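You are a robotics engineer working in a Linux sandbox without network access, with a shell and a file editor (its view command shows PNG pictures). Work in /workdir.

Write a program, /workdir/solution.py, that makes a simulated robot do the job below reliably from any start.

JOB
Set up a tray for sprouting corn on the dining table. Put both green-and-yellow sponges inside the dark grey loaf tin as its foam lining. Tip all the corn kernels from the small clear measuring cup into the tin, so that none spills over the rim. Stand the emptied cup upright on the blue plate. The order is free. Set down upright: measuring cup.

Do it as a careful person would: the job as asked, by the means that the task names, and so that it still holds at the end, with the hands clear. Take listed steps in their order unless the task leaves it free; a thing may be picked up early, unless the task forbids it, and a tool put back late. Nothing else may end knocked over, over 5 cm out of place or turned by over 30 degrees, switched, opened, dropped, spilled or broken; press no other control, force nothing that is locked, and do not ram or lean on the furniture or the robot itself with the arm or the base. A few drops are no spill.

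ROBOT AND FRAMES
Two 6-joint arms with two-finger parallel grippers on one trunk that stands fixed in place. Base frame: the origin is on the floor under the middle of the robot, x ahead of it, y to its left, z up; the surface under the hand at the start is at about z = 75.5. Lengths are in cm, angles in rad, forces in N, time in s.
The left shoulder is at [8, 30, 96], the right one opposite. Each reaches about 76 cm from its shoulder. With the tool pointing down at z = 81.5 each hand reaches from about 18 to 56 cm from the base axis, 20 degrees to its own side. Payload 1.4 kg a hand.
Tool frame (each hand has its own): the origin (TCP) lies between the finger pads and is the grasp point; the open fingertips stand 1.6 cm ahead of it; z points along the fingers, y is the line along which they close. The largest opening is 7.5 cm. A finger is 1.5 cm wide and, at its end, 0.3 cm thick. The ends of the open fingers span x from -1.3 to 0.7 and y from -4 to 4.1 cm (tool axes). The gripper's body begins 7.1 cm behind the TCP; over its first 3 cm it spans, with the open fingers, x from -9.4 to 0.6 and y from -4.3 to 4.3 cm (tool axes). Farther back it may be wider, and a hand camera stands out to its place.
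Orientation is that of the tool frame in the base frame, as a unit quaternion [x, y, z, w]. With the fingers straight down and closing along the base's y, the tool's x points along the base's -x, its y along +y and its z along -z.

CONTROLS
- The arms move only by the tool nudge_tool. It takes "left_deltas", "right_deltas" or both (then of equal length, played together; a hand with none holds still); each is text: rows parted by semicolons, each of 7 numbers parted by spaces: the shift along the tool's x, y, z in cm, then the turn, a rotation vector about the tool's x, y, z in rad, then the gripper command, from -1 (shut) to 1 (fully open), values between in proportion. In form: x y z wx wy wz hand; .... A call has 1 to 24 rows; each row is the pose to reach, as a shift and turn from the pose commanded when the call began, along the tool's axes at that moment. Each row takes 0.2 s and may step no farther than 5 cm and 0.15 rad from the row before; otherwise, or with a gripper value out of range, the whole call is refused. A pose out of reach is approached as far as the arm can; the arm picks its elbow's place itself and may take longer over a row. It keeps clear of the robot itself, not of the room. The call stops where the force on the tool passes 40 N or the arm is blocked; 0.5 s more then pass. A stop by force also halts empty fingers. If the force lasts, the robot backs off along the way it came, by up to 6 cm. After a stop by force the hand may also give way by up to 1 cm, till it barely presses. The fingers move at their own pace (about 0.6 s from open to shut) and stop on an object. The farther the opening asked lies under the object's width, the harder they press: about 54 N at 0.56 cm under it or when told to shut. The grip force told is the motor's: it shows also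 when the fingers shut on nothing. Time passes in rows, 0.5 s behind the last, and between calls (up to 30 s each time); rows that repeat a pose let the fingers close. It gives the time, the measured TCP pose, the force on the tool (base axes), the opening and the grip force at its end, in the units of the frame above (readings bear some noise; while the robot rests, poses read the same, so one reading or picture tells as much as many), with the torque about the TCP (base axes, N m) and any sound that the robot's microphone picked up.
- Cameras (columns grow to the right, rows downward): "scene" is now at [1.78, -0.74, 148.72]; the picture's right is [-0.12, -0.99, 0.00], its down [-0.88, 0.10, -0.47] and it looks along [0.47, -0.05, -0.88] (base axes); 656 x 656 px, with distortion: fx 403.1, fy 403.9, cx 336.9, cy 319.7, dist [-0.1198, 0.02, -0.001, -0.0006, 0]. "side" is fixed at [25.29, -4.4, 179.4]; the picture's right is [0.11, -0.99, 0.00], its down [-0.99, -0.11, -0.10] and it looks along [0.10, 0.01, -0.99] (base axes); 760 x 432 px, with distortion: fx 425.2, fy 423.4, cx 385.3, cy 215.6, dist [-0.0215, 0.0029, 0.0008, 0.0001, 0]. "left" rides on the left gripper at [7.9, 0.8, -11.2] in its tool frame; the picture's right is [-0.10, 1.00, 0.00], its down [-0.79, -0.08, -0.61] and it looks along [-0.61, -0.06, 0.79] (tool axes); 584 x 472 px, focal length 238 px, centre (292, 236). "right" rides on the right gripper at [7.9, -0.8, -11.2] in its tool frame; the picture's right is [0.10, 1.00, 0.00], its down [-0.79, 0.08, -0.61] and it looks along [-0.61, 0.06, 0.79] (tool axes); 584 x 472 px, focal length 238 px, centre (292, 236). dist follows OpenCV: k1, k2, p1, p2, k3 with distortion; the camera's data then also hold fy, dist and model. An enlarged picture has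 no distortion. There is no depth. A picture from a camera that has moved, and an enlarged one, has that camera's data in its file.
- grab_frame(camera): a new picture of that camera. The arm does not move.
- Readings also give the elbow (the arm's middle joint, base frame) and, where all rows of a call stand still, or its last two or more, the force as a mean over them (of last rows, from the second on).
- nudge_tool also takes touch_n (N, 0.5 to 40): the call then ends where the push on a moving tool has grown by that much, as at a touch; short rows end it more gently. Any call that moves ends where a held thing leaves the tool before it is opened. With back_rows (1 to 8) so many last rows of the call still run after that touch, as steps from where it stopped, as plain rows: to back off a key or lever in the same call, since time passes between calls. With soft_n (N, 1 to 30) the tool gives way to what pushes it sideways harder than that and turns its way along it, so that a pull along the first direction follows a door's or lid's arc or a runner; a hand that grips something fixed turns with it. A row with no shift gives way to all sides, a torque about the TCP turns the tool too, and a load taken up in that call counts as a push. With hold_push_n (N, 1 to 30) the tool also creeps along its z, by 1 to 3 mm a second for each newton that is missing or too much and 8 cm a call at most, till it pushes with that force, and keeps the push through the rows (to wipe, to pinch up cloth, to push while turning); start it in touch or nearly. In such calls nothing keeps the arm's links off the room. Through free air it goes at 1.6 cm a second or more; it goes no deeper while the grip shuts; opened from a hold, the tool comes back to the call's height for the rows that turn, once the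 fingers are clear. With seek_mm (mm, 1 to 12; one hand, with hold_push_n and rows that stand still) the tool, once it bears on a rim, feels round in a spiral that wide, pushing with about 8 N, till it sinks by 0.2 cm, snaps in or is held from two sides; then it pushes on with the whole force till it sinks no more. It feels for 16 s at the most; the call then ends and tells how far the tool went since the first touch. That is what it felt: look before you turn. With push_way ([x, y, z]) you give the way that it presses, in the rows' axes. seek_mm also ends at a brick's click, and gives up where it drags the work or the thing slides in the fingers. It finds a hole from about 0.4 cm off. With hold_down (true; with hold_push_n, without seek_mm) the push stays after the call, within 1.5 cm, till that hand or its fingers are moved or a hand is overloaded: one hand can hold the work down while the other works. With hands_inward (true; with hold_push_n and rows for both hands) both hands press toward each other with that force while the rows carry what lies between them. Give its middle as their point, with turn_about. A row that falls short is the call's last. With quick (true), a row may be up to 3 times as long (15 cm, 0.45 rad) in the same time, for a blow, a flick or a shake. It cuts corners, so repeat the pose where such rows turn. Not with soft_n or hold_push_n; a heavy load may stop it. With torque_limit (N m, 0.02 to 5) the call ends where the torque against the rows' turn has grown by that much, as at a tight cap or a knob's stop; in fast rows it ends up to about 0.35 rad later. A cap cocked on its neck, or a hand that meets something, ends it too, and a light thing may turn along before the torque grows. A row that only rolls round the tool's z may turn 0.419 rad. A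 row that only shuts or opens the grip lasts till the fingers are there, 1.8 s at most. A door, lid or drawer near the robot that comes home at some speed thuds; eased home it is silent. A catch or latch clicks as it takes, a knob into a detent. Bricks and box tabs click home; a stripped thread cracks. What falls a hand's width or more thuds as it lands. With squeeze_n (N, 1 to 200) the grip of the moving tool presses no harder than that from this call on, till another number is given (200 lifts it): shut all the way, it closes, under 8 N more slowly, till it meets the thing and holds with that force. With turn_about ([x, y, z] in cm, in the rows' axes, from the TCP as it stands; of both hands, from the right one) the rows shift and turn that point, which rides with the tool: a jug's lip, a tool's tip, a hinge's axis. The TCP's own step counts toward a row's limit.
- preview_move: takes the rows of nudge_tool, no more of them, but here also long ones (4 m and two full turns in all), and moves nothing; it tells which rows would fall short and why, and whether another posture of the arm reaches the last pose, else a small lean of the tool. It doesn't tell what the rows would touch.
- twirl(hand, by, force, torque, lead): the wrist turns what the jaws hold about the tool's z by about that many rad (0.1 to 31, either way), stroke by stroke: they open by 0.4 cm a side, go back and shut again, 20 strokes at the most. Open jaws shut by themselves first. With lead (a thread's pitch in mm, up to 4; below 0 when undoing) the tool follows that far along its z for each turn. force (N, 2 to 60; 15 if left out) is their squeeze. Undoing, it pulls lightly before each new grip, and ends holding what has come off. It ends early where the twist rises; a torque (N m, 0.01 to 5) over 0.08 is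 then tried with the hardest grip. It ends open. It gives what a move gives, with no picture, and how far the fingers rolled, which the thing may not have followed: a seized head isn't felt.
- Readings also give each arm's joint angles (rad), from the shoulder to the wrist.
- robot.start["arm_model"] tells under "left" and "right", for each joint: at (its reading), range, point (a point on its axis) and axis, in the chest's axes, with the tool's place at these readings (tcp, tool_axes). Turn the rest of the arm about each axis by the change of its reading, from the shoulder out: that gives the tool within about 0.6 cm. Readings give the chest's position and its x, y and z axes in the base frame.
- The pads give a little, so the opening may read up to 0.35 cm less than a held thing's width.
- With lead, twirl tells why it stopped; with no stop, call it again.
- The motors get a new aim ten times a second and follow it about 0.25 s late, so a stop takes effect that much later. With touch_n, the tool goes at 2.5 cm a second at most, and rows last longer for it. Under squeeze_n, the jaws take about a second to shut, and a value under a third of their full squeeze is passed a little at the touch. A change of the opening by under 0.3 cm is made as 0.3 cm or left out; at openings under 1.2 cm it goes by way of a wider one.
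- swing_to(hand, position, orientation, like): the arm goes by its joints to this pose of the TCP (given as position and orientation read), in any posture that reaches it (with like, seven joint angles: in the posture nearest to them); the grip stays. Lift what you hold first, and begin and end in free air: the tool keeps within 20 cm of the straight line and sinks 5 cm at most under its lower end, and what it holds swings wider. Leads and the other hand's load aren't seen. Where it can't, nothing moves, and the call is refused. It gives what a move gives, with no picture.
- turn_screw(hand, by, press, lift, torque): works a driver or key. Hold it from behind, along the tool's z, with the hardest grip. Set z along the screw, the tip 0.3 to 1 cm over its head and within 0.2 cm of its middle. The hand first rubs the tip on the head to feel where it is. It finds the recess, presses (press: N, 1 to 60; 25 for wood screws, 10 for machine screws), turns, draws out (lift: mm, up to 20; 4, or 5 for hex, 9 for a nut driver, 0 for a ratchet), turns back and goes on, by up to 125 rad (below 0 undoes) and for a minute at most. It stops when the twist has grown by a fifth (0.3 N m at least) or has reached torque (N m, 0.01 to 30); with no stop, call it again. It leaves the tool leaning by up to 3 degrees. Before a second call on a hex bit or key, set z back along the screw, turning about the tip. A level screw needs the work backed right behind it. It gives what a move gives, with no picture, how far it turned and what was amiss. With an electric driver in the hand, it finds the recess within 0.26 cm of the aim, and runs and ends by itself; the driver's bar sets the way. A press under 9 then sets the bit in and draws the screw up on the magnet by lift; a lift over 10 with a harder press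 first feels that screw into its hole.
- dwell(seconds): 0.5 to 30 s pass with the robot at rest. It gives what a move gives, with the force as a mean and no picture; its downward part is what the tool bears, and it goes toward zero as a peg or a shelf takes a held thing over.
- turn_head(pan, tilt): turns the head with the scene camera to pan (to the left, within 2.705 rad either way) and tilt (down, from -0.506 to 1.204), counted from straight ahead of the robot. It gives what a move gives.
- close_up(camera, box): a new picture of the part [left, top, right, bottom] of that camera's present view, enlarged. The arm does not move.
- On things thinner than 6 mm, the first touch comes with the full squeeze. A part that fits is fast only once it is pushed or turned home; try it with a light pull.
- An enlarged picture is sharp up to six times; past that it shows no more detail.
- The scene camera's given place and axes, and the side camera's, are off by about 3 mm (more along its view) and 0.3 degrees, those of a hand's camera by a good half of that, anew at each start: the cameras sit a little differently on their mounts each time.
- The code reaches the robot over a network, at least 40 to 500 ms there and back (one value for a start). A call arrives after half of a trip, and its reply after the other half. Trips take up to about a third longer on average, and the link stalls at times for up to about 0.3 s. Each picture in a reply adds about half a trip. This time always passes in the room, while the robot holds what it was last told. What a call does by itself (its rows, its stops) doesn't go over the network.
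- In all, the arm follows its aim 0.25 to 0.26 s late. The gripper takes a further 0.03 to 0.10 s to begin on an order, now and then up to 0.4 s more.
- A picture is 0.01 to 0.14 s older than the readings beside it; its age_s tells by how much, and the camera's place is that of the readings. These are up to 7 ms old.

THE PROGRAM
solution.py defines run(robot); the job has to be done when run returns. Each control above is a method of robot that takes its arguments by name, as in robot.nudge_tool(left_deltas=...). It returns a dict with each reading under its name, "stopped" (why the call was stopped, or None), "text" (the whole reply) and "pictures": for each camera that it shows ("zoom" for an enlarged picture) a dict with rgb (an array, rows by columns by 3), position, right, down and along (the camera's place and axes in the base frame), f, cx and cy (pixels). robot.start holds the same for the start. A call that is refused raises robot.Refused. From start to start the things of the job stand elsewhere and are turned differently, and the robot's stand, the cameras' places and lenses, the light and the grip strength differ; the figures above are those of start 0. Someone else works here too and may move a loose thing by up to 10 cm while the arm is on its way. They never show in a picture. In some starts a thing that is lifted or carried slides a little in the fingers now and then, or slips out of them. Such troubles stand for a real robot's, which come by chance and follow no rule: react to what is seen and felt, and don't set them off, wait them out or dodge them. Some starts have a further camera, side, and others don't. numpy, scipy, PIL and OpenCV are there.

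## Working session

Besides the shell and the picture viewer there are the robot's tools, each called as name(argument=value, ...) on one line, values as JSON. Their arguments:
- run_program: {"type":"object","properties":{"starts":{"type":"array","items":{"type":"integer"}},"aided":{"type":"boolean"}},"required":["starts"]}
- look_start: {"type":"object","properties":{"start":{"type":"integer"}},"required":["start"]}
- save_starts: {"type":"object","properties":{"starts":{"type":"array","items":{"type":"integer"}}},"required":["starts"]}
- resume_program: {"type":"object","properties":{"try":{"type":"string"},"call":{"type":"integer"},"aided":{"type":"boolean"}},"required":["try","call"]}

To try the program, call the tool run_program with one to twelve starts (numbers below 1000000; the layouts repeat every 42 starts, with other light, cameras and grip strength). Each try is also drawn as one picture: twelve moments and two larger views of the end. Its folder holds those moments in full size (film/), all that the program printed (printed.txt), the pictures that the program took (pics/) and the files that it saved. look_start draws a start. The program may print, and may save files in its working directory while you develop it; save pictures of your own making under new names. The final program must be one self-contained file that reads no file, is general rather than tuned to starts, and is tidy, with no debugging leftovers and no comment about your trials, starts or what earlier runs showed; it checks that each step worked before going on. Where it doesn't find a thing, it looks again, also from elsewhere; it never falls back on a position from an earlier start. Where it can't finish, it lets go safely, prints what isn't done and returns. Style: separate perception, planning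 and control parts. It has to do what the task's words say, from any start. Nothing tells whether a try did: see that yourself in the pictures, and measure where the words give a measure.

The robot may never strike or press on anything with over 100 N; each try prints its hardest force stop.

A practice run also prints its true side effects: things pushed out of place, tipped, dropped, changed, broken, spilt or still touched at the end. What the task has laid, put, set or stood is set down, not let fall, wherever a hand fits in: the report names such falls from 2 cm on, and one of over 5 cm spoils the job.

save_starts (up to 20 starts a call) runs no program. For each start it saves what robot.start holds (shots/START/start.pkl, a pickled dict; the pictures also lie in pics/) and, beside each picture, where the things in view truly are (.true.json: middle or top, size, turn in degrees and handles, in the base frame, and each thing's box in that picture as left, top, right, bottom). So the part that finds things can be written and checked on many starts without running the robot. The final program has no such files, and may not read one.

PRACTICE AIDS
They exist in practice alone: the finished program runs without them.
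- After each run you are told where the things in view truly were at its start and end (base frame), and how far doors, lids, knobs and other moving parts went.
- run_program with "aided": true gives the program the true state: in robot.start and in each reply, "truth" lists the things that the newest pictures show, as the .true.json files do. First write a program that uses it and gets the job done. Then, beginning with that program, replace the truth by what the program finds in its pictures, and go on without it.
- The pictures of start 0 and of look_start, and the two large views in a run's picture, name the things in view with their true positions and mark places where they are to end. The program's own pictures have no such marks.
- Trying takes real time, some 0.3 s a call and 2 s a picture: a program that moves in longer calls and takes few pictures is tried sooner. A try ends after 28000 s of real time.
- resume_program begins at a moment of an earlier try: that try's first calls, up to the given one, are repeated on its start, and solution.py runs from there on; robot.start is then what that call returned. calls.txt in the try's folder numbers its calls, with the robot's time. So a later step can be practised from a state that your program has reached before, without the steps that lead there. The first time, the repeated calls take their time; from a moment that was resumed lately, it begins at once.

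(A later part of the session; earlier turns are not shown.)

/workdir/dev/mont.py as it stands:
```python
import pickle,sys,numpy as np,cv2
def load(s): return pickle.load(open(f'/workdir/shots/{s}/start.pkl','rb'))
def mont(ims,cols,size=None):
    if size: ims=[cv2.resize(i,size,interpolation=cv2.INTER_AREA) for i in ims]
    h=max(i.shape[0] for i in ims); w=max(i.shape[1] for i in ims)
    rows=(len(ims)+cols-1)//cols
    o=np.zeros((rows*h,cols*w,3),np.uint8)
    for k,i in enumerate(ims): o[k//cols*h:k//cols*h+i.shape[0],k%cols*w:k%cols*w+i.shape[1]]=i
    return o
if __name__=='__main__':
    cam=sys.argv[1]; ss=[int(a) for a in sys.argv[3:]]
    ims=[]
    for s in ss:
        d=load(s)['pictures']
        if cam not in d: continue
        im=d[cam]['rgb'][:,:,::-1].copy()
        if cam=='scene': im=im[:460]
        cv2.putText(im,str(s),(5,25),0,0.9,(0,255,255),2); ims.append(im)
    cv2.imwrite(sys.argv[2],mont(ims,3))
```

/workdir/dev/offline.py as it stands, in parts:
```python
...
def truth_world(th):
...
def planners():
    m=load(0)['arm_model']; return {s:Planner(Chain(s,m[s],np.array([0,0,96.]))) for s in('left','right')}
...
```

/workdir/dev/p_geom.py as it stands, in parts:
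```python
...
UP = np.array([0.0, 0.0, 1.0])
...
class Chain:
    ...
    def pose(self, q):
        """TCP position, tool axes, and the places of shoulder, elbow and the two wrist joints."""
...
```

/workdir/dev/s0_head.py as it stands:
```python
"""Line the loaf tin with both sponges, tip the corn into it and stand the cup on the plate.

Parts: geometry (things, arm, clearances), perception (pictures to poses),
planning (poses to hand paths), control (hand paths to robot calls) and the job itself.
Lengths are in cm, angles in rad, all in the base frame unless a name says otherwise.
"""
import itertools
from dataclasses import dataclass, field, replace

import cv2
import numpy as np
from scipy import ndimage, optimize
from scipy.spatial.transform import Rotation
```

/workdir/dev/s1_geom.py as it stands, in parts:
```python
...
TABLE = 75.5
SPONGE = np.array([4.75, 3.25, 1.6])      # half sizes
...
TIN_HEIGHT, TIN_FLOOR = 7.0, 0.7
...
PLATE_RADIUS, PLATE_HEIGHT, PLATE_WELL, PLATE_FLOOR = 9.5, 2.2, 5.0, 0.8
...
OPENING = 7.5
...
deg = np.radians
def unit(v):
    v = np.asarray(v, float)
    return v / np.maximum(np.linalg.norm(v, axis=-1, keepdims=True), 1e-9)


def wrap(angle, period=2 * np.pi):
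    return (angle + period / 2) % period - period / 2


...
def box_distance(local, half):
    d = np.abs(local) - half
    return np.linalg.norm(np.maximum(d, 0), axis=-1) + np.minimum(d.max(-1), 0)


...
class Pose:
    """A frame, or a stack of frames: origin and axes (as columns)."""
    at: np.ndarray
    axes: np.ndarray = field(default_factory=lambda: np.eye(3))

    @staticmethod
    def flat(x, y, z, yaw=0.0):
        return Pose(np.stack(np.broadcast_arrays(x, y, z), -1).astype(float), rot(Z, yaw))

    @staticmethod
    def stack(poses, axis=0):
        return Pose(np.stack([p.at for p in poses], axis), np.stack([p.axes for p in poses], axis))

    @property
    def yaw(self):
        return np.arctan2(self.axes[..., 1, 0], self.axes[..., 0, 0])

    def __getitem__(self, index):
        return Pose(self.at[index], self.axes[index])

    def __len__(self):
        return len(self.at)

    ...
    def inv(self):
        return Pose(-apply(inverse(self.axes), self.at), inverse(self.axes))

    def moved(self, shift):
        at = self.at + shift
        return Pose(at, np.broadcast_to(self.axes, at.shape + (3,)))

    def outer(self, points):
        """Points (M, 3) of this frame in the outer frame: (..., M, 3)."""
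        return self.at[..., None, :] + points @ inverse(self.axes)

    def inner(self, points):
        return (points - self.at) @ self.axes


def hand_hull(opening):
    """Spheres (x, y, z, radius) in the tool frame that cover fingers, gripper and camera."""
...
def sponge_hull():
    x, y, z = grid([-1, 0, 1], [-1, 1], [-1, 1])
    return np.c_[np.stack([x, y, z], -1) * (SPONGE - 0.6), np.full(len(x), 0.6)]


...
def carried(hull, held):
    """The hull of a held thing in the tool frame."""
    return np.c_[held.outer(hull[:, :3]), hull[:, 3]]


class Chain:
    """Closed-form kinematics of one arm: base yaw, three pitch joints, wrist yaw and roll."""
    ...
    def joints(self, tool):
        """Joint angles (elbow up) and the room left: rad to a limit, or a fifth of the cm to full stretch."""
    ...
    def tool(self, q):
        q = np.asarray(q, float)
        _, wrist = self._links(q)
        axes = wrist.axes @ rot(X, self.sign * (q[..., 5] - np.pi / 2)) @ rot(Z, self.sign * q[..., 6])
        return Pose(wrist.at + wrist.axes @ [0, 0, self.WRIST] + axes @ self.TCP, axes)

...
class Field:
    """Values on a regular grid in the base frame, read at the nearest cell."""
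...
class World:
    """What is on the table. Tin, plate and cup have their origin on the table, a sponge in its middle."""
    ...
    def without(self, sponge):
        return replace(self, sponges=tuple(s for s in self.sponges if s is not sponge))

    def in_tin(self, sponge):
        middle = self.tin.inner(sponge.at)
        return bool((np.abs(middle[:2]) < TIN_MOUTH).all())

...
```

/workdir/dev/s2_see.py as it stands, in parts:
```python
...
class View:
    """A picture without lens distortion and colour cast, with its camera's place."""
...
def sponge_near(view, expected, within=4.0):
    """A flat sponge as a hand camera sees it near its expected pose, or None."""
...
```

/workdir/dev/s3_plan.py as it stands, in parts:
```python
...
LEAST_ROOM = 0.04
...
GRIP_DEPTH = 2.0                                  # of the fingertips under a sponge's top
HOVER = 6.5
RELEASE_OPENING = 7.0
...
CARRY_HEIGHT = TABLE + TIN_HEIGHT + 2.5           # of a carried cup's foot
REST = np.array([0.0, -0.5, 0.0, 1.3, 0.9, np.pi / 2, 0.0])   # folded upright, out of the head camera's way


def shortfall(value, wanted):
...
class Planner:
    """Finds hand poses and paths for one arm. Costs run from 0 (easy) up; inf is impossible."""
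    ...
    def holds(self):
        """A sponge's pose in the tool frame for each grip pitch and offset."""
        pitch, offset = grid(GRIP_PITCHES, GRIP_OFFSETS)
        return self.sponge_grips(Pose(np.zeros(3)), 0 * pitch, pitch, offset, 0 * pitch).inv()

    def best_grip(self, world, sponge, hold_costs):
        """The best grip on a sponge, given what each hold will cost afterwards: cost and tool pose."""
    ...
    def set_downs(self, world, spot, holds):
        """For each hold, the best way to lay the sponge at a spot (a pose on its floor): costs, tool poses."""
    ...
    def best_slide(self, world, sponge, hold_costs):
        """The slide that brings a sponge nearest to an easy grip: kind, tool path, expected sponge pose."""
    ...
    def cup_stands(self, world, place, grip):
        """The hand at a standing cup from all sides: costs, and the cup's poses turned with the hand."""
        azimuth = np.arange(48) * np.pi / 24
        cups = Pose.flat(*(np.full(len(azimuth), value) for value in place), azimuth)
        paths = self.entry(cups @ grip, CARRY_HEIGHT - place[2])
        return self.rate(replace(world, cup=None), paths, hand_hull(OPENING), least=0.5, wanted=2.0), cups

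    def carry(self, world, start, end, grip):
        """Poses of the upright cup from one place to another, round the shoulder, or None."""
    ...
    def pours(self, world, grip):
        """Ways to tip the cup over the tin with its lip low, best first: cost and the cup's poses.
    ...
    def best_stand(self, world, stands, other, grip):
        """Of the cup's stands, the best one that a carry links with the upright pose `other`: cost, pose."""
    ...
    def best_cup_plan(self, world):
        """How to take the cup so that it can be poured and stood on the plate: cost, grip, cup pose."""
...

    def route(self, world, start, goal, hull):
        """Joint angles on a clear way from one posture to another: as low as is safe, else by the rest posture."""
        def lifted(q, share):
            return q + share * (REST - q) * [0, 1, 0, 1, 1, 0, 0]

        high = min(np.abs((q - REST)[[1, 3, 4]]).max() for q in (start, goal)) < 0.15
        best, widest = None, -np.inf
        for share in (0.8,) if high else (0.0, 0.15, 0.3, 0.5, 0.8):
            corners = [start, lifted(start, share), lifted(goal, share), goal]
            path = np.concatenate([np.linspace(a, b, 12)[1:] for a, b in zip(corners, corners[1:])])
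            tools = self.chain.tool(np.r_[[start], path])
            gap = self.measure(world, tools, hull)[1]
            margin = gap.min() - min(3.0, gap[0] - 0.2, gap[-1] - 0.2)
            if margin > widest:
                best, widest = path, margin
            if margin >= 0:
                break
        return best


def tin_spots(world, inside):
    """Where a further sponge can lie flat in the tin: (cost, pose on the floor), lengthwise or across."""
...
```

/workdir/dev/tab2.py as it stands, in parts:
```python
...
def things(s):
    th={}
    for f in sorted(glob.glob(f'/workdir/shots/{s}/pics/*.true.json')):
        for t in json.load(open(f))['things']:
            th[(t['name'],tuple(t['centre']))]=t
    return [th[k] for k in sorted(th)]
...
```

```bash
cd /workdir/dev; cat > s4_ctl.py <<'EOF'


# ======================================================================================
# Control
# ======================================================================================

class Setback(Exception):
    """A step did not work out; the job looks again and plans anew."""


def difference(goal, pose):
    """The shift and turn, in base axes, that lead from a pose to a goal."""
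    return np.r_[goal.at - pose.at, Rotation.from_matrix(goal.axes @ pose.axes.T).as_rotvec()]


def resample(path, step, turn):
    """Poses along a path after its first, evenly spaced by at most `step` cm and `turn` rad."""
    turns = Rotation.from_matrix(path.axes)
    legs = np.maximum(np.linalg.norm(np.diff(path.at, axis=0), axis=1) / step,
                      (turns[1:] * turns[:-1].inv()).magnitude() / turn)
    progress = np.r_[0.0, np.cumsum(legs + 1e-6)]
    stops = np.linspace(0, progress[-1], int(np.ceil(progress[-1])) + 1)[1:]
    at = np.stack([np.interp(stops, progress, values) for values in path.at.T], -1)
    return Pose(at, Slerp(progress, turns)(stops).as_matrix())


class Arm:
    """Drives one arm. `tool` is where the hand is read to be, `aim` where it has been told to be."""
    FAST, STEADY, SLOW = (4.5, 0.12), (2.5, 0.1), (1.0, 0.05)     # cm and rad a row
    MOST_OFFSET = np.array([2.0, 2.0, 2.5, 0.08, 0.08, 0.08])

    def __init__(self, robot, side):
        self.robot, self.side = robot, side
        self.chain = Chain(side, robot.start["arm_model"][side], np.array(robot.start["chest position"], float))
        self.planner = Planner(self.chain)
        self.read(robot.start)
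        self.aim, self.jaws = self.tool, 1.0

    def read(self, reply):
        def value(name):
            return np.array(reply[f"{self.side}_{name}"], float)

        self.tool = Pose(value("position"), Rotation.from_quat(value("orientation")).as_matrix())
        self.q, self.force = value("joint angles"), value("ft_force")
        self.opening = float(value("gripper_width"))

    def _play(self, poses, **options):
        """Run the poses as rows, in as many calls as it takes."""
        while len(poses):
            local = self.aim.inv() @ poses[:24]
            rows = np.c_[local.at, Rotation.from_matrix(local.axes).as_rotvec(), np.full(len(local), self.jaws)]
            jumps = np.flatnonzero(np.linalg.norm(np.diff(rows[:, 3:6], axis=0), axis=1) > 0.148)
            count = jumps[0] + 1 if len(jumps) else len(rows)
            text = "; ".join(" ".join(f"{value:.4f}" for value in row) for row in rows[:count])
            reply = self.robot.nudge_tool(**{f"{self.side}_deltas": text}, **options)
            self.read(reply)
            self.aim, poses = poses[count - 1], poses[count:]
            if reply["stopped"]:
                self.aim = self.tool
                raise Setback(f"the {self.side} arm was stopped: {reply['stopped']}")

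    def move(self, *parts, pace=STEADY):
        """Command the hand through poses or stacks of poses."""
        self._play(resample(Pose.chain([self.aim, *parts]), *pace))

    def track(self, *parts, pace=STEADY):
        """Like move, but making up for the sag and lag that the hand has now."""
        offset = np.clip(difference(self.aim, self.tool), -self.MOST_OFFSET, self.MOST_OFFSET)
        path = Pose.chain(parts)
        self.move(Pose(path.at + offset[:3], Rotation.from_rotvec(offset[3:]).as_matrix() @ path.axes), pace=pace)

    def settle(self, goal, tolerance=0.25, tries=3, pace=STEADY):
        """Bring the hand to a pose by its readings; tells by how much it still misses."""
        for _ in range(tries):
            self.track(goal, pace=pace)
            error = difference(goal, self.tool)
            miss = max(np.linalg.norm(error[:3]), 8.0 * np.linalg.norm(error[3:]))
            if miss < tolerance:
                break
        return miss

    def set_jaws(self, opening, squeeze=None):
        self.jaws = 2.0 * opening / OPENING - 1.0
        options = {} if squeeze is None else {"squeeze_n": squeeze}
        self._play(Pose.stack([self.aim] * 2), **options)

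    def rise(self, height, pace=STEADY):
        """Go straight up, leaning back toward the shoulder where the arm would be overstretched."""
        goal = self.planner.raised(self.tool, height)
        self.move(goal, pace=pace)

    def travel(self, world, goal, hull, pace=FAST):
        """Go to a tool pose through free air."""
        way = self.planner.route(world, self.q, self.chain.joints(goal)[0], hull)
        self.move(self.chain.tool(way[:-1]), goal, pace=pace)

    def park(self, world):
        """Fold the arm up in its own plane, out of the head camera's way."""
        if np.abs(self.q - REST)[1:].max() > 0.15:
            self.move(self.chain.tool(self.planner.way_to_rest(world, self.q, hand_hull(self.opening))), pace=self.FAST)
EOF
python3 - <<'EOF'
s=open('s1_geom.py').read()
s=s.replace('''    @property
    def yaw(self):''','''    @staticmethod
    def chain(parts):
        """One stack of the poses in a list of poses and stacks."""
        return Pose(np.concatenate([p.at.reshape(-1, 3) for p in parts]),
                    np.concatenate([p.axes.reshape(-1, 3, 3) for p in parts]))

    @property
    def yaw(self):''')
open('s1_geom.py','w').write(s)
s=open('s0_head.py').read()
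s=s.replace("import Rotation","import Rotation, Slerp")
open('s0_head.py','w').write(s)
EOF
cat t10.py; python3 t10.py | head -50; cat tab2.py; python3 -c "
from tab2 import things
for t in things(0): print(t)"
```

```text
from offline import *
PL=planners()
for s in [0,3,6,17,18,26,40,33,2,4,5]:
    w=truth_world(things(s)); t0=time.time(); o=[]
    for side,pl in PL.items():
        for c,spot in tin_spots(w,[]):
            cs,ts=pl.set_downs(w,spot,pl.holds())
            if np.isfinite(cs).any():
                k=cs.argmin(); p,of=grid(GRIP_PITCHES,GRIP_OFFSETS); u=w.tin.inner(spot.at)[0]*np.sign(w.tin.axes[:,0]@[1,.5,0])
                o.append(f"{side[0]}{'X' if c>2 else 'L'}{u:+.0f}:{cs[k]:.1f}(p{np.degrees(p[k]):.0f},o{of[k]:.0f},z{ts[k].at[2]:.1f})")
    print(s,'%.1fs'%(time.time()-t0),' '.join(o))
0 0.5s lX+6:1.2(p40,o0,z79.3) lX+4:0.0(p50,o2,z78.9) lX-4:0.0(p40,o0,z79.0) lX-6:1.2(p40,o0,z79.3) rL+5:2.4(p50,o-3,z80.9) rL-5:1.5(p30,o-3,z81.1) rX-4:0.0(p35,o0,z79.1) rX-6:1.2(p30,o-3,z80.1)
3 0.4s lX+6:7.8(p50,o-2,z81.6) lX+4:6.0(p50,o0,z80.5) lX-4:3.4(p45,o0,z80.3) lX-6:4.4(p50,o-2,z80.3) rL+5:4.8(p40,o0,z81.0) rL-5:1.6(p35,o-3,z81.1) rX-4:0.6(p45,o0,z79.0) rX-6:2.2(p45,o-3,z80.7)
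6 0.4s lX+6:0.9(p30,o-2,z79.4) lX+4:0.0(p35,o0,z79.1) lX-4:0.0(p25,o-2,z79.1) lX-6:0.8(p25,o-2,z79.4) rL+5:4.8(p40,o0,z81.0) rL-5:1.6(p35,o-3,z81.1) rX-4:2.1(p45,o2,z79.3) rX-6:4.2(p50,o-3,z81.2)
17 0.4s lX-6:1.9(p35,o0,z80.0) lX-4:0.8(p45,o0,z79.7) lX+4:0.4(p45,o0,z79.0) lX+6:1.9(p40,o0,z80.0) rL-5:1.7(p40,o-3,z81.0) rL+5:5.0(p40,o0,z81.0) rX-6:1.7(p50,o-3,z80.9) rX-4:0.2(p40,o0,z79.0)
18 0.2s lX+6:7.7(p50,o-2,z81.6) lX+4:5.8(p50,o0,z80.5) lX-4:1.1(p50,o2,z79.8) lX-6:3.0(p45,o0,z79.9) rL-5:2.3(p50,o-3,z80.9) rX-6:10.6(p50,o0,z82.2)
26 0.2s lX+6:2.3(p50,o0,z79.9) lX+4:0.8(p50,o2,z79.8) lX-4:0.0(p40,o0,z79.0) lX-6:1.2(p40,o0,z79.3) rL+5:7.7(p50,o0,z80.9) rL-5:2.0(p45,o-3,z81.0)
40 0.4s lX+6:2.8(p45,o0,z79.9) lX+4:0.9(p50,o2,z79.8) lX-4:1.6(p40,o0,z80.3) lX-6:2.3(p40,o0,z80.0) rL+5:3.4(p45,o-3,z80.7) rL-5:1.6(p35,o-3,z81.1) rX-4:0.0(p40,o0,z79.0) rX-6:1.6(p30,o-3,z80.1)
33 0.5s lX+6:1.2(p40,o0,z79.3) lX+4:0.0(p40,o0,z79.0) lX-4:0.0(p40,o0,z79.0) lX-6:1.0(p35,o0,z79.4) rL+5:2.3(p50,o-3,z80.9) rL-5:1.5(p25,o-3,z81.1) rX-4:0.0(p25,o-2,z79.1) rX-6:1.1(p35,o2,z79.4)
2 0.9s lL+5:1.5(p20,o-3,z81.1) lL-5:1.5(p20,o-3,z81.1) lX+6:0.8(p10,o-3,z79.4) lX+4:0.0(p10,o-3,z79.1) lX-4:0.0(p10,o-3,z79.1) lX-6:0.8(p10,o-3,z79.4)
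4 0.7s lL+5:1.5(p20,o-3,z81.1) lL-5:1.5(p20,o-3,z81.1) lX+6:0.8(p10,o-3,z79.4) lX+4:0.0(p10,o-3,z79.1) lX-4:0.0(p10,o-3,z79.1) lX-6:0.8(p10,o-3,z79.4)
5 0.6s rL+5:1.7(p40,o-3,z81.0) rL-5:1.5(p20,o-3,z81.1) rX-4:0.0(p10,o-3,z79.1) rX-6:0.9(p20,o0,z79.4)
import json,pickle,glob,numpy as np
from mont import load
def things(s):
    th={}
    for f in sorted(glob.glob(f'/workdir/shots/{s}/pics/*.true.json')):
        for t in json.load(open(f))['things']:
            th[(t['name'],tuple(t['centre']))]=t
    return [th[k] for k in sorted(th)]
def spyaw(t):
    c=np.array(t['corners'])[:,:2]
    e=[c[(i+1)%4]-c[i] for i in range(4)]
    e.sort(key=lambda v:-np.linalg.norm(v))
    return np.arctan2(e[0][1],e[0][0]),np.linalg.norm(e[0]),np.linalg.norm(e[3])
if __name__=='__main__':
  names=set()
  for s in range(42):
    o=[]
    for t in things(s):
        names.add((t['name'],tuple(t.get('size',()))))
        if t['name'] in('sponge','measuring beaker','loaf tin','side plate'):
            c=np.array(t['centre'])
            rs=[np.hypot(c[0]-6,c[1]-y) for y in(30,-30)]
            k=int(np.argmin(rs)); az=np.arctan2(c[1]-(30,-30)[k],c[0]-6)
            x=f"{t['name'].split()[-1][:3]} L{rs[0]:.0f} R{rs[1]:.0f}"
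            if t['name']=='sponge':
                y,l,w=spyaw(t); x+=f" a{(np.degrees(y-az)+90)%180-90:.0f}"
            o.append(x)
    print(s,' | '.join(o))
  print(names)
{'name': 'loaf tin', 'centre': [57.3, -4.9, 79.0], 'size': [25.0, 13.0, 7.0], 'yaw': -135.0, 'tilt': 0, 'foot_top_z': [75.5, 82.5], 'box': [353, 72, 457, 180]}
{'name': 'measuring beaker', 'centre': [49.4, -22.0, 79.3], 'size': [5.2, 4.9, 7.5], 'yaw': 39.0, 'tilt': 0, 'foot_top_z': [75.5, 83.0], 'box': [460, 154, 485, 179]}
{'name': 'pepper shaker', 'centre': [62.9, -35.6, 81.5], 'size': [3.4, 3.4, 6.5], 'yaw': -135.0, 'tilt': 0, 'foot_top_z': [78.3, 84.8], 'box': [524, 108, 544, 122]}
{'name': 'salt shaker', 'centre': [59.3, -32.0, 81.5], 'size': [3.4, 3.4, 6.5], 'yaw': -135.0, 'tilt': 0, 'foot_top_z': [78.3, 84.8], 'box': [508, 122, 525, 141]}
{'name': 'serving turntable', 'centre': [68.6, -26.2, 77.7], 'moves': 'turns', 'axis': [0.0, 0.0, 1.0], 'pivot': [68.6, -26.2, 77.1], 'now': -0.0, 'shut_open': [0.0, 360.0], 'box': [441, 47, 545, 148]}
{'name': 'side plate', 'centre': [29.1, -14.3, 76.6], 'size': [19.0, 19.0, 2.2], 'yaw': 34.0, 'tilt': 0, 'foot_top_z': [75.5, 77.7], 'box': [389, 210, 468, 288]}
{'name': 'sponge', 'centre': [41.9, 4.7, 77.1], 'corners': [[44.7, 0.1, 75.8], [45.2, 9.0, 75.8], [39.2, 9.4, 78.4], [38.7, 0.4, 78.4]], 'top_z': 78.7, 'box': [335, 171, 378, 204]}
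{'name': 'sponge', 'centre': [73.5, 9.7, 77.1], 'corners': [[73.7, 4.3, 75.8], [78.4, 11.9, 75.8], [73.3, 15.1, 75.8], [68.6, 7.5, 77.2]], 'top_z': 78.7, 'box': [331, 42, 375, 85]}
```

```bash
cd /workdir/dev; python3 - <<'EOF'
s=open('s3_plan.py').read()
s=s.replace('''    def route(self, world''','''    def raised(self, tool, height):
        """Two poses on the way up: straight at first, then leaning back as far as the arm's length asks."""
        inward = unit((self.chain.root - tool.at) * [1, 1, 0])
        tops = tool.moved(height * UP + np.arange(6.0)[:, None] * inward)
        room = np.minimum(self.chain.joints(tops)[1], 2 * LEAST_ROOM)
        return Pose.chain([tool.moved(min(height, HOVER) * UP), tops[int(room.argmax())]])

    def route(self, world''')
s=s.replace('''REST = np.array([0.0, -0.5, 0.0, 1.3, 0.9, np.pi / 2, 0.0])   # folded upright, out of the head camera's way
''','''REST = np.array([0.0, -0.5, 0.0, 1.3, 0.9, np.pi / 2, 0.0])    # folded upright, out of the head camera's way
TUCK = np.array([0.0, -0.1, 0.0, 1.75, 1.4, np.pi / 2, 0.0])   # drawn in, on the way up from the start
''')
s+='''

def lining_costs(planners, world, sponge):
    """For each arm, what each hold on a sponge will cost at the tin, with room left for the other sponge."""
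    inside = [s for s in world.sponges if world.in_tin(s)]
    waiting = [s for s in world.sponges if not world.in_tin(s) and s is not sponge]
    spots = tin_spots(world, inside)
    costs = {side: np.array([cost + p.set_downs(world.without(sponge), spot, p.holds())[0] for cost, spot in spots])
             for side, p in planners.items()}
    later = np.zeros(len(spots))
    if waiting:
        reach = {side: np.linalg.norm((waiting[0].at - p.chain.root)[:2]) for side, p in planners.items()}
        second = np.min([costs[side].min(1) for side in planners if reach[side] <= max(min(reach.values()), 58.0)], 0)
        along = np.array([world.tin.inner(spot.at)[0] for _, spot in spots])
        half = np.array([np.abs(world.tin.axes[:, 0] @ spot.axes) @ SPONGE for _, spot in spots])
        fits = np.abs(along[:, None] - along) > half[:, None] + half + 0.3
        later = np.where(fits, np.minimum(second, 20.0), 30.0).min(1)
    return [spot for _, spot in spots], {side: cost + later[:, None] for side, cost in costs.items()}
'''
open('s3_plan.py','w').write(s)
s=open('s4_ctl.py').read()
a=s.index('    def rise(self')
s=s[:a]+'''    def rise(self, height, pace=STEADY):
        self.move(self.planner.raised(self.tool, height), pace=pace)

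    def travel(self, world, goal, hull, pace=FAST):
        """Go to a tool pose through free air."""
        way = self.planner.route(world, self.q, self.chain.joints(goal)[0], hull)
        self.move(self.chain.tool(way[:-1]), goal, pace=pace)
        self.parked = False

    def fold(self):
        """From the start, draw the hand in and fold the arm up in its own plane."""
        way = np.concatenate([np.linspace(self.q, TUCK, 8)[1:], np.linspace(TUCK, REST, 8)[1:]])
        self.move(self.chain.tool(way), pace=self.FAST)
        self.parked = True

    def park(self, world):
        if not self.parked:
            self.travel(world, self.chain.tool(REST), hand_hull(self.opening))
            self.parked = True
'''
s=s.replace("self.aim, self.jaws = self.tool, 1.0","self.aim, self.jaws, self.parked = self.tool, 1.0, False")
open('s4_ctl.py','w').write(s)
EOF
cat > t16.py <<'EOF'
from offline import *
PL=planners()
for s in range(42):
    w=truth_world(things(s)); o=[]
    sps=sorted(w.sponges,key=lambda p:min(np.linalg.norm((p.at-pl.chain.root)[:2]) for pl in PL.values()))
    w.sponges=tuple(sps)
    for n in range(7):
        loose=[p for p in w.sponges if not w.in_tin(p)]
        if not loose: break
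        sp=loose[0]; t0=time.time()
        spots,costs=lining_costs(PL,w,sp)
        G={side:pl.best_grip(w,sp,costs[side].min(0)) for side,pl in PL.items()}
        side=min(G,key=lambda k:G[k][0]); c,tool=G[side]
        if np.isfinite(c) and c-costs[side].min()<3:
            held=tool.inv()@sp
            res=[(PL[side].set_downs(w.without(sp),spot,held[None])) for spot in spots]
            k=int(np.argmin([r[0][0]+costs[side][i].min() for i,r in enumerate(res)]))
            w.sponges=tuple(p for p in w.sponges if p is not sp)+(spots[k].moved(1.6*UP),)
            o.append(f"{side[0]} carry {c:.1f}/{costs[side].min():.1f} tilt{np.degrees(np.arccos(-tool.axes[2,2])):.0f} u{w.tin.inner(spots[k].at)[0]:.0f} {res[k][0][0]:.1f} ({time.time()-t0:.1f}s)")
        else:
            side=min(PL,key=lambda k:np.linalg.norm((sp.at-PL[k].chain.root)[:2]))
            sl=PL[side].best_slide(w,sp,costs[side].min(0))
            if sl is None: o.append(f'NO SLIDE grip {c:.1f}'); break
            kind,tools,end=sl
            w.sponges=(end,)+tuple(p for p in w.sponges if p is not sp)
            o.append(f"{side[0]} {kind} {(end.at-sp.at)[:2].round()} {np.degrees(wrap(end.yaw-sp.yaw)):.0f} ({time.time()-t0:.1f}s)")
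    print(s,' | '.join(o),flush=True)
EOF
python3 t16.py
```

```text
0 r carry 4.7/4.2 tilt30 u4 0.0 (0.5s) | l drag [-11.   7.] 0 (0.6s) | l push [0. 2.] -20 (0.6s) | l carry 2.9/2.7 tilt45 u-5 0.2 (0.3s)
1 r carry 4.7/4.2 tilt30 u4 0.0 (0.5s) | l drag [-13.   1.] 0 (0.9s) | l carry 2.9/2.7 tilt45 u-5 0.2 (0.3s)
2 l carry 3.5/3.2 tilt20 u-4 0.0 (0.7s) | l carry 1.9/1.5 tilt20 u5 0.0 (1.1s)
3 r carry 9.2/9.1 tilt40 u4 1.0 (0.4s) | l drag [-12.   5.] 0 (0.4s) | l carry 8.3/8.1 tilt50 u-4 5.6 (0.3s)
4 l carry 3.7/3.2 tilt10 u-4 0.4 (0.7s) | l carry 2.0/1.5 tilt30 u5 0.0 (1.0s)
5 r push [ 1. -3.] 35 (0.8s) | r carry 3.9/3.4 tilt30 u4 0.0 (0.5s) | NO SLIDE grip inf
6 l carry 5.2/5.2 tilt30 u4 0.0 (0.4s) | l drag [-11.   7.] 0 (0.8s) | l carry 3.4/2.5 tilt40 u-4 0.2 (0.4s)
7 l carry 3.5/3.2 tilt20 u-4 0.0 (0.9s) | l carry 4.2/1.5 tilt22 u4 0.0 (1.4s)
8 r carry 4.7/4.2 tilt30 u4 0.0 (0.5s) | l drag [-7.  1.] 0 (3.6s) | l carry 2.9/2.7 tilt45 u-5 0.2 (0.4s)
9 l carry 3.7/3.2 tilt10 u4 0.4 (0.8s) | l carry 3.0/1.5 tilt35 u-5 0.8 (0.9s)
10 l carry 5.3/5.2 tilt40 u4 0.0 (0.5s) | l drag [-12.   5.] 0 (0.6s) | l drag [-8. -6.] 0 (1.8s) | l carry 2.9/2.7 tilt45 u-5 0.2 (0.4s)
11 l carry 3.5/3.2 tilt20 u-4 0.0 (0.7s) | l carry 2.0/1.5 tilt20 u5 0.0 (1.1s)
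12 l carry 5.3/5.2 tilt40 u4 0.0 (0.5s) | l push [ 0. -5.] 65 (0.6s) | l drag [-9.  9.] 0 (1.3s) | l carry 2.9/2.7 tilt45 u-5 0.2 (0.4s)
13 l carry 3.7/3.2 tilt25 u-4 0.0 (0.8s) | l push [ 1. -3.] 35 (4.2s) | l carry 2.2/1.5 tilt35 u5 1.6 (1.2s)
14 l carry 3.5/3.2 tilt20 u-4 0.0 (0.7s) | l carry 1.9/1.5 tilt25 u5 0.0 (1.0s)
15 r carry 4.7/4.2 tilt30 u4 0.9 (0.6s) | l carry 3.2/2.6 tilt45 u-5 0.2 (0.4s)
16 l carry 4.6/3.2 tilt20 u-4 0.8 (0.8s) | l carry 2.0/1.5 tilt30 u5 0.0 (1.2s)
17 r carry 5.3/4.7 tilt30 u-4 0.9 (0.4s) | l drag [-12.   5.] 0 (0.7s) | l push [0. 2.] -20 (0.5s) | l carry 3.3/3.1 tilt45 u5 0.6 (0.3s)
18 r carry 11.7/10.7 tilt50 u5 2.3 (0.2s) | l drag [-8. 11.] 0 (0.4s) | l push [2. 4.] -50 (0.3s) | l carry 9.5/8.1 tilt50 u-5 inf (0.2s)
19 l carry 3.5/3.2 tilt20 u-4 0.0 (0.8s) | l carry 2.1/1.5 tilt30 u5 0.0 (1.2s)
20 l carry 4.8/3.2 tilt11 u-4 1.5 (0.8s) | l drag [-4. -1.] 0 (4.1s) | l carry 2.2/1.5 tilt25 u5 0.0 (1.2s)
21 r carry 4.7/4.2 tilt30 u4 0.0 (0.5s) | l drag [-10.   9.] 0 (1.1s) | l carry 2.9/2.7 tilt45 u-5 0.2 (0.4s)
22 l carry 3.6/3.3 tilt20 u-4 0.0 (0.6s) | l carry 3.6/1.6 tilt50 u5 1.5 (0.9s)
23 l carry 5.3/5.2 tilt40 u4 0.0 (0.5s) | l drag [-8.  6.] 0 (2.1s) | l carry 2.9/2.7 tilt45 u-5 0.2 (0.4s)
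24 r carry 4.7/3.4 tilt21 u4 0.4 (0.5s) | r drag [-9. -4.] 0 (0.8s) | r drag [  1. -10.] 0 (0.7s) | r carry 4.3/1.7 tilt50 u-5 7.0 (0.3s)
25 r push [ 1. -3.] 35 (0.8s) | r carry 4.1/3.4 tilt30 u4 0.8 (0.5s) | r push [1. 4.] -50 (0.5s) | r drag [-9. -4.] 0 (0.7s) | r carry 2.5/1.7 tilt35 u-5 1.7 (0.3s)
26 l carry 6.1/5.9 tilt40 u4 0.0 (0.3s) | l drag [-9.  4.] 0 (1.4s) | l carry 3.9/3.5 tilt50 u-4 1.1 (0.2s)
27 l carry 5.3/5.2 tilt40 u-4 0.0 (0.5s) | l drag [-10.   1.] 0 (1.6s) | l carry 2.9/2.7 tilt45 u5 0.2 (0.4s)
28 r carry 4.7/4.2 tilt20 u4 0.8 (0.5s) | l drag [-9.  9.] 0 (1.1s) | l carry 2.9/2.7 tilt45 u-5 0.2 (0.4s)
29 l carry 3.7/3.2 tilt10 u-4 0.4 (0.7s) | l carry 2.0/1.5 tilt20 u5 0.0 (1.0s)
30 l carry 3.5/3.2 tilt20 u-4 0.0 (0.6s) | l carry 2.0/1.5 tilt20 u5 0.0 (1.0s)
31 l carry 3.8/3.2 tilt0 u-4 0.9 (1.0s) | l push [ 2. -2.] 35 (1.8s) | l carry 2.2/1.5 tilt30 u5 0.8 (1.2s)
32 l carry 3.5/3.2 tilt20 u-4 0.0 (0.8s) | l carry 1.9/1.5 tilt20 u5 0.0 (1.1s)
33 l carry 5.3/5.2 tilt35 u4 0.0 (0.5s) | l drag [-10.   8.] 0 (0.7s) | l carry 3.0/2.6 tilt45 u-5 0.2 (0.4s)
34 r carry 3.8/3.4 tilt25 u4 0.0 (0.6s) | r push [1. 4.] -50 (0.5s) | r drag [-9. -4.] 0 (0.7s) | r carry 2.5/1.7 tilt40 u-5 2.5 (0.3s)
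35 l carry 3.5/3.2 tilt20 u-4 0.0 (0.7s) | l carry 2.6/1.5 tilt25 u5 0.0 (1.1s)
36 r carry 3.7/3.4 tilt20 u4 0.0 (0.6s) | r drag [ 0. -4.] 0 (1.4s) | r carry 2.5/1.7 tilt40 u-5 2.5 (0.3s)
37 l carry 3.5/3.2 tilt20 u-4 0.0 (0.8s) | l carry 2.5/1.5 tilt25 u4 0.0 (1.1s)
38 l carry 5.3/5.2 tilt40 u4 0.0 (0.5s) | l drag [-7.  7.] 0 (2.1s) | l carry 2.9/2.7 tilt45 u-5 0.2 (0.4s)
39 l carry 3.5/3.2 tilt20 u-4 0.0 (0.8s) | l carry 3.8/1.5 tilt40 u5 0.1 (1.1s)
40 r carry 5.7/5.1 tilt25 u5 1.8 (0.5s) | l drag [ 1. 13.] 0 (0.5s) | l drag [-13.  -2.] 0 (0.5s) | l carry 6.0/3.7 tilt50 u-5 3.2 (0.3s)
41 l carry 3.5/3.2 tilt20 u4 0.0 (0.8s) | l carry 3.8/1.5 tilt25 u-5 0.8 (1.2s)
```

```bash
cd /workdir/dev; cat > s5_job.py <<'EOF'


# ======================================================================================
# The job
# ======================================================================================

SPONGE_SQUEEZE, CUP_SQUEEZE = 15.0, 15.0


def levelled(pose, z):
    return Pose.flat(pose.at[0], pose.at[1], z, pose.yaw)


class Job:
    def __init__(self, robot):
        self.arms = {side: Arm(robot, side) for side in ("left", "right")}
        self.planners = {side: arm.planner for side, arm in self.arms.items()}
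        self.eyes = Eyes(robot)
        self.world = None

    def do(self):
        for arm in self.arms.values():
            arm.fold()
        self.line_tin()
        self.empty_cup()
        self.survey()

    def survey(self):
        for arm in self.arms.values():
            arm.park(self.world)
        self.world = self.eyes.survey(self.world)

    def by_distance(self, place):
        return sorted(self.arms.values(), key=lambda arm: np.linalg.norm((place - arm.chain.root)[:2]))

    # ---- sponges ----

    def line_tin(self):
        for _ in range(7):
            self.survey()
            loose = [s for s in self.world.sponges if not self.world.in_tin(s)]
            if not loose:
                return
            sponge = min(loose, key=lambda s: np.linalg.norm((s.at - self.by_distance(s.at)[0].chain.root)[:2]))
            try:
                self.advance(sponge)
            except Setback as why:
                print("Trying again:", why)
                for arm in self.arms.values():
                    if not arm.parked:
                        arm.set_jaws(OPENING)
                        arm.rise(HOVER)

    def advance(self, sponge):
        """Carry a sponge into the tin, or first slide it to where it can be taken."""
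        spots, costs = lining_costs(self.planners, self.world, sponge)
        grips = {side: p.best_grip(self.world, sponge, costs[side].min(0)) for side, p in self.planners.items()}
        side = min(grips, key=lambda name: grips[name][0])
        cost, grip = grips[side]
        if grip is None or np.isinf(cost) or cost > costs[side].min() + 3.0:
            arm = self.by_distance(sponge.at)[0]
            slide = arm.planner.best_slide(self.world, sponge, costs[arm.side].min(0))
            if slide is not None:
                return self.slide(arm, sponge, *slide)
        if np.isinf(cost):
            raise Setback("a sponge is out of reach")
        arm = self.arms[side]
        held = self.take_sponge(arm, sponge, grip)
        self.lay_sponge(arm, held, spots, costs[side].min(1))

    def find_sponge(self, arm, expected):
        seen = self.eyes.sponge(arm, expected)
        if seen is None or np.linalg.norm(seen.at - expected.at) > 3.0 or abs(wrap(seen.yaw - expected.yaw)) > deg(20):
            raise Setback("a sponge is not where it was")
        return seen

    def slide(self, arm, sponge, kind, tools, end):
        print("slide", arm.side, kind, sponge.at, np.degrees(sponge.yaw), end.at, np.degrees(end.yaw))
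        arm.set_jaws(0.0)
        arm.travel(self.world, tools[0], hand_hull(0.0))
        seen = self.find_sponge(arm, sponge)
        tools = levelled(seen, seen.at[2]) @ sponge.inv() @ tools
        arm.settle(tools[1], 0.4, 2)
        if kind == "drag":
            arm.track(tools[2].moved(-2.0 * UP), pace=arm.SLOW)
            arm.move(tools[3:].moved(arm.aim.at - tools.at[2]), pace=arm.SLOW)
            arm.rise(HOVER)
        else:
            arm.track(tools[2:], pace=arm.SLOW)
            arm.move(arm.tool.moved(1.0 * unit(tools.at[-2] - tools.at[-1])))
            arm.rise(HOVER)

    def take_sponge(self, arm, sponge, grip):
        hold = sponge.inv() @ grip
        arm.set_jaws(OPENING)
        arm.travel(self.world, grip.moved(HOVER * UP), hand_hull(OPENING))
        seen = self.find_sponge(arm, sponge)
        for _ in range(3):
            arm.settle((seen @ hold).moved((GRIP_DEPTH + 1.0) * UP), tries=1)
            seen = self.find_sponge(arm, seen)
            aside = (seen.inv() @ arm.tool).at[1] - hold.at[1]
            if abs(aside) < 0.3:
                break
        if arm.settle(seen @ hold, 0.5, 2, arm.SLOW) > 1.0:
            raise Setback("the fingers did not get round a sponge")
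        arm.set_jaws(0.0, SPONGE_SQUEEZE)
        self.world = self.world.without(sponge)
        arm.rise(TIN_HEIGHT + 3.0)
        held = self.eyes.held_sponge(arm, hold.inv())
        if held is None or arm.opening < 2.0:
            raise Setback("a sponge did not come up with the hand")
        return held

    def lay_sponge(self, arm, held, spots, spot_costs):
        options = [arm.planner.set_downs(self.world, spot, held[None]) for spot in spots]
        k = int(np.argmin([costs[0] + extra for (costs, _), extra in zip(options, spot_costs)]))
        tool = options[k][1][0]
        if tool is None:
            raise Setback("no way to lay the sponge as it is held")
        in_tin = self.world.tin.inv() @ tool @ held
        print("lay", arm.side, in_tin.at, options[k][0])
        hull = np.concatenate([hand_hull(2 * SPONGE[1]), carried(sponge_hull(), held)])
        arm.travel(self.world, arm.planner.raised(tool, TIN_HEIGHT + 2.5)[-1], hull, arm.STEADY)
        tin, held = self.eyes.tin_and_sponge(arm, self.world.tin, held)
        if tin is None or held is None:
            raise Setback("the tin or the sponge is not where it was")
        tool = tin @ in_tin @ held.inv()
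        arm.settle(tool.moved((TABLE + TIN_HEIGHT + SPONGE[2] + 0.5 - (tool @ held).at[2]) * UP), 0.4, 2)
        arm.settle(tool, 0.5, 2, arm.SLOW)
        arm.set_jaws(RELEASE_OPENING)
        arm.rise(TIN_HEIGHT + 1.0, arm.SLOW)

    # ---- cup ----

    def empty_cup(self):
        arm = self.by_distance(self.world.cup.at)[0]
        cost, grip, cup = arm.planner.best_cup_plan(self.world)
        print("cup plan", cost, np.degrees(cup.yaw))
        self.take_cup(arm, grip, cup)
        self.pour(arm, grip)
        self.stand_cup(arm, grip)

    def take_cup(self, arm, grip, cup):
        arm.set_jaws(OPENING)
        arm.travel(self.world, (cup @ grip).moved(9.0 * UP), hand_hull(OPENING))
        for height in (5.0, 0.0):
            cup = self.eyes.cup(arm, cup)
            arm.settle((cup @ grip).moved(height * UP), 0.4, 2)
        self.eyes.cup(arm, cup)
        arm.set_jaws(0.0, CUP_SQUEEZE)
        self.world = replace(self.world, cup=None)
        arm.rise(CARRY_HEIGHT - TABLE)
        self.eyes.held_cup(arm, grip.inv())

    def pour(self, arm, grip):
        now = arm.tool @ grip.inv()
        now = levelled(now, now.at[2])
        for cost, cups in arm.planner.pours(self.world, grip)[:20]:
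            way = arm.planner.carry(self.world, now, cups[0], grip)
            if way is not None:
                break
        print("pour", cost)
        arm.move(way @ grip)
        tin = self.eyes.tin(arm, self.world.tin)
        cups = levelled(tin, TABLE) @ self.world.tin.inv() @ cups
        tools = cups @ grip
        arm.track(tools[:6])
        for k in range(6, len(tools)):
            arm.track(tools[k], pace=(1.0, 0.04))
            if k > 7:
                self.eyes.held_cup(arm, grip.inv())
        arm.track(tools[::-1])

    def stand_cup(self, arm, grip):
        now = arm.tool @ grip.inv()
        now = levelled(now, now.at[2])
        stands = arm.planner.cup_stands(self.world, self.world.plate.at + PLATE_FLOOR * UP, grip)
        cost, cup = arm.planner.best_stand(self.world, stands, now, grip)
        arm.move(arm.planner.carry(self.world, now, cup.moved((CARRY_HEIGHT - cup.at[2]) * UP), grip) @ grip)
        self.eyes.held_cup(arm, grip.inv())
        arm.settle((cup @ grip).moved(2.0 * UP), 0.5, 2)
        self.eyes.held_cup(arm, grip.inv())
        arm.settle((cup @ grip).moved(-0.4 * UP), 0.7, 1, arm.SLOW)
        self.eyes.held_cup(arm, grip.inv())
        arm.set_jaws(OPENING)
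        arm.rise(9.0)


def run(robot):
    Job(robot).do()
EOF
cat > d_aid.py <<'EOF'


import pickle, traceback
np.set_printoptions(precision=2, suppress=True, linewidth=200)
LOG = []
def t_things(r):
    t = r.get('truth') or []
    return t if isinstance(t, list) else t['things']
def t_yaw(t):
    c = np.array(t['corners'])[:, :2]
    e = sorted([c[(i+1) % 4]-c[i] for i in range(4)], key=lambda v: -np.linalg.norm(v))
    return np.arctan2(e[0][1], e[0][0])
def t_world(th):
    w = World(); sp = []; cyl = []
    for t in th:
        c = t['centre']; n = t['name']
        if n == 'loaf tin': w.tin = Pose.flat(c[0], c[1], TABLE, deg(t['yaw']))
        elif n == 'side plate': w.plate = Pose.flat(c[0], c[1], TABLE)
        elif n == 'measuring beaker': w.cup = Pose.flat(c[0], c[1], t['foot_top_z'][0])
        elif n == 'sponge': sp.append(Pose.flat(c[0], c[1], c[2], t_yaw(t)))
        elif n == 'serving turntable': cyl.append((c[0], c[1], 13.2, 78.3)); tt = np.array(c)
        elif 'shaker' in n: cyl.append((c[0], c[1], t['size'][0]/2, t['foot_top_z'][1]))
    w.sponges = tuple(sp)
    ty = {0: deg(-135), 1: deg(-90), 2: deg(-180)}[0 if -35 < tt[1] < 0 else 1 if tt[1] > 0 else 2]
    fr = Pose.flat(tt[0], tt[1], TABLE, ty+np.pi/2)
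    g = fr@Pose.flat(-12, 40, 0); cyl.append((g.at[0], g.at[1], 3.3, 84.5))
    corner = np.array([0, -90, TABLE]); P = np.stack(np.meshgrid(np.arange(120), np.arange(200), np.arange(20), indexing='ij'), -1)+corner
    d = np.min([box_distance(np.stack([np.hypot(P[..., 0]-x, P[..., 1]-y), P[..., 2]-z+20], -1), [r, 20]) for x, y, r, z in cyl], 0)
    w.clutter = Field(d, corner)
    L = fr.inner(P[:, :, 0].astype(float)); w.top = Field(np.minimum(L[..., 0]+44, L[..., 1]+35), corner[:2])
    return w
def t_brief(th):
    return [(t['name'], t['centre'], t.get('tilt', t.get('top_z')), round(np.degrees(t_yaw(t))) if 'corners' in t else t.get('yaw')) for t in th if 'shaker' not in t['name'] and 'turnt' not in t['name']]
def pk(p): return None if p is None else (p.at, p.axes)

class Eyes:
    def __init__(self, robot): self.robot = robot
    def shot(self, tag, cam, arm=None, **extra):
        r = self.robot.grab_frame(camera=cam); pic = r['pictures'][cam]
        LOG.append(dict(tag=tag, cam=cam, pic=pic, truth=t_things(r), tool=pk(arm.tool) if arm else None, opening=arm.opening if arm else None, **{k: pk(v) for k, v in extra.items()}))
        print('  shot', len(LOG)-1, tag, t_brief(t_things(r)))
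        return t_things(r), (View(pic, tool=arm.tool, opening=arm.opening) if arm else None)
    def survey(self, known):
        th, _ = self.shot('survey', 'scene')
        return t_world(th)
    def sponge(self, arm, expected):
        th, view = self.shot('sponge', arm.side, arm, sponge=expected)
        s = sponge_near(view, expected)
        if s is not None: print('   seen', s.at, np.degrees(s.yaw), 'up', s.axes[:, 2], 'in tool', (arm.tool.inv()@s).at)
        return s
    def held_sponge(self, arm, held):
        s = self.sponge(arm, arm.tool@held)
        return held if s is None else arm.tool.inv()@s
    def tin(self, arm, tin):
        th, view = self.shot('tin', arm.side, arm, tin=tin)
        for t in th:
            if t['name'] == 'loaf tin': return Pose.flat(t['centre'][0], t['centre'][1], TABLE, tin.yaw+wrap(deg(t['yaw'])-tin.yaw, np.pi))
        return tin
    def tin_and_sponge(self, arm, tin, held):
        th, view = self.shot('tin+sponge', arm.side, arm, tin=tin, sponge=arm.tool@held)
        s = sponge_near(view, arm.tool@held)
        if s is not None: print('   seen', s.at, np.degrees(s.yaw), 'up', s.axes[:, 2], 'in tool', (arm.tool.inv()@s).at)
        return tin, held if s is None else arm.tool.inv()@s
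    def cup(self, arm, cup):
        th, view = self.shot('cup', arm.side, arm, cup=cup)
        for t in th:
            if t['name'] == 'measuring beaker': return Pose.flat(t['centre'][0], t['centre'][1], t['foot_top_z'][0], cup.yaw)
        return cup
    def held_cup(self, arm, held):
        self.shot('held cup', arm.side, arm, cup=arm.tool@held)
        print('   tilt by tool', np.degrees(np.arccos((arm.tool@held).axes[2, 2])), (arm.tool@held).outer(np.array([[0, 0, 3.75]])))

_play0 = Arm._play
def _play(self, poses, **o):
    try: _play0(self, poses, **o)
    finally:
        d = difference(self.tool, self.aim)
        print(f' t{self.now:.1f} {self.side} n{len(poses)} at{self.tool.at} off{d[:3]} {np.degrees(d[3:]).round(1)} F{self.force} w{self.opening} gf{self.gf} room{self.chain.joints(self.aim)[1]:.2f}')
Arm._play = _play
_read0 = Arm.read
def _read(self, r):
    _read0(self, r); self.now = r['time']; self.gf = r[self.side+'_gripper_force']
    if r.get('stopped') or 'sound' in r.get('text', '') or 'short' in r.get('text', ''): print(r['text'])
Arm.read = _read
_run0 = run
def run(robot):
    try: _run0(robot)
    except Exception: traceback.print_exc(file=__import__('sys').stdout)
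    finally: pickle.dump(LOG, open('log.pkl', 'wb'))
EOF
cat > build.sh <<'EOF'
#!/bin/bash
cd /workdir/dev
{ cat s0_head.py; echo; cat s1_geom.py; echo; echo; cat s2_see.py s3_plan.py s4_ctl.py s5_job.py "$@"; } > /workdir/solution.py
python3 -m py_compile /workdir/solution.py && wc -l /workdir/solution.py
EOF
chmod +x build.sh; ./build.sh d_aid.py
```

```text
1213 /workdir/solution.py
```

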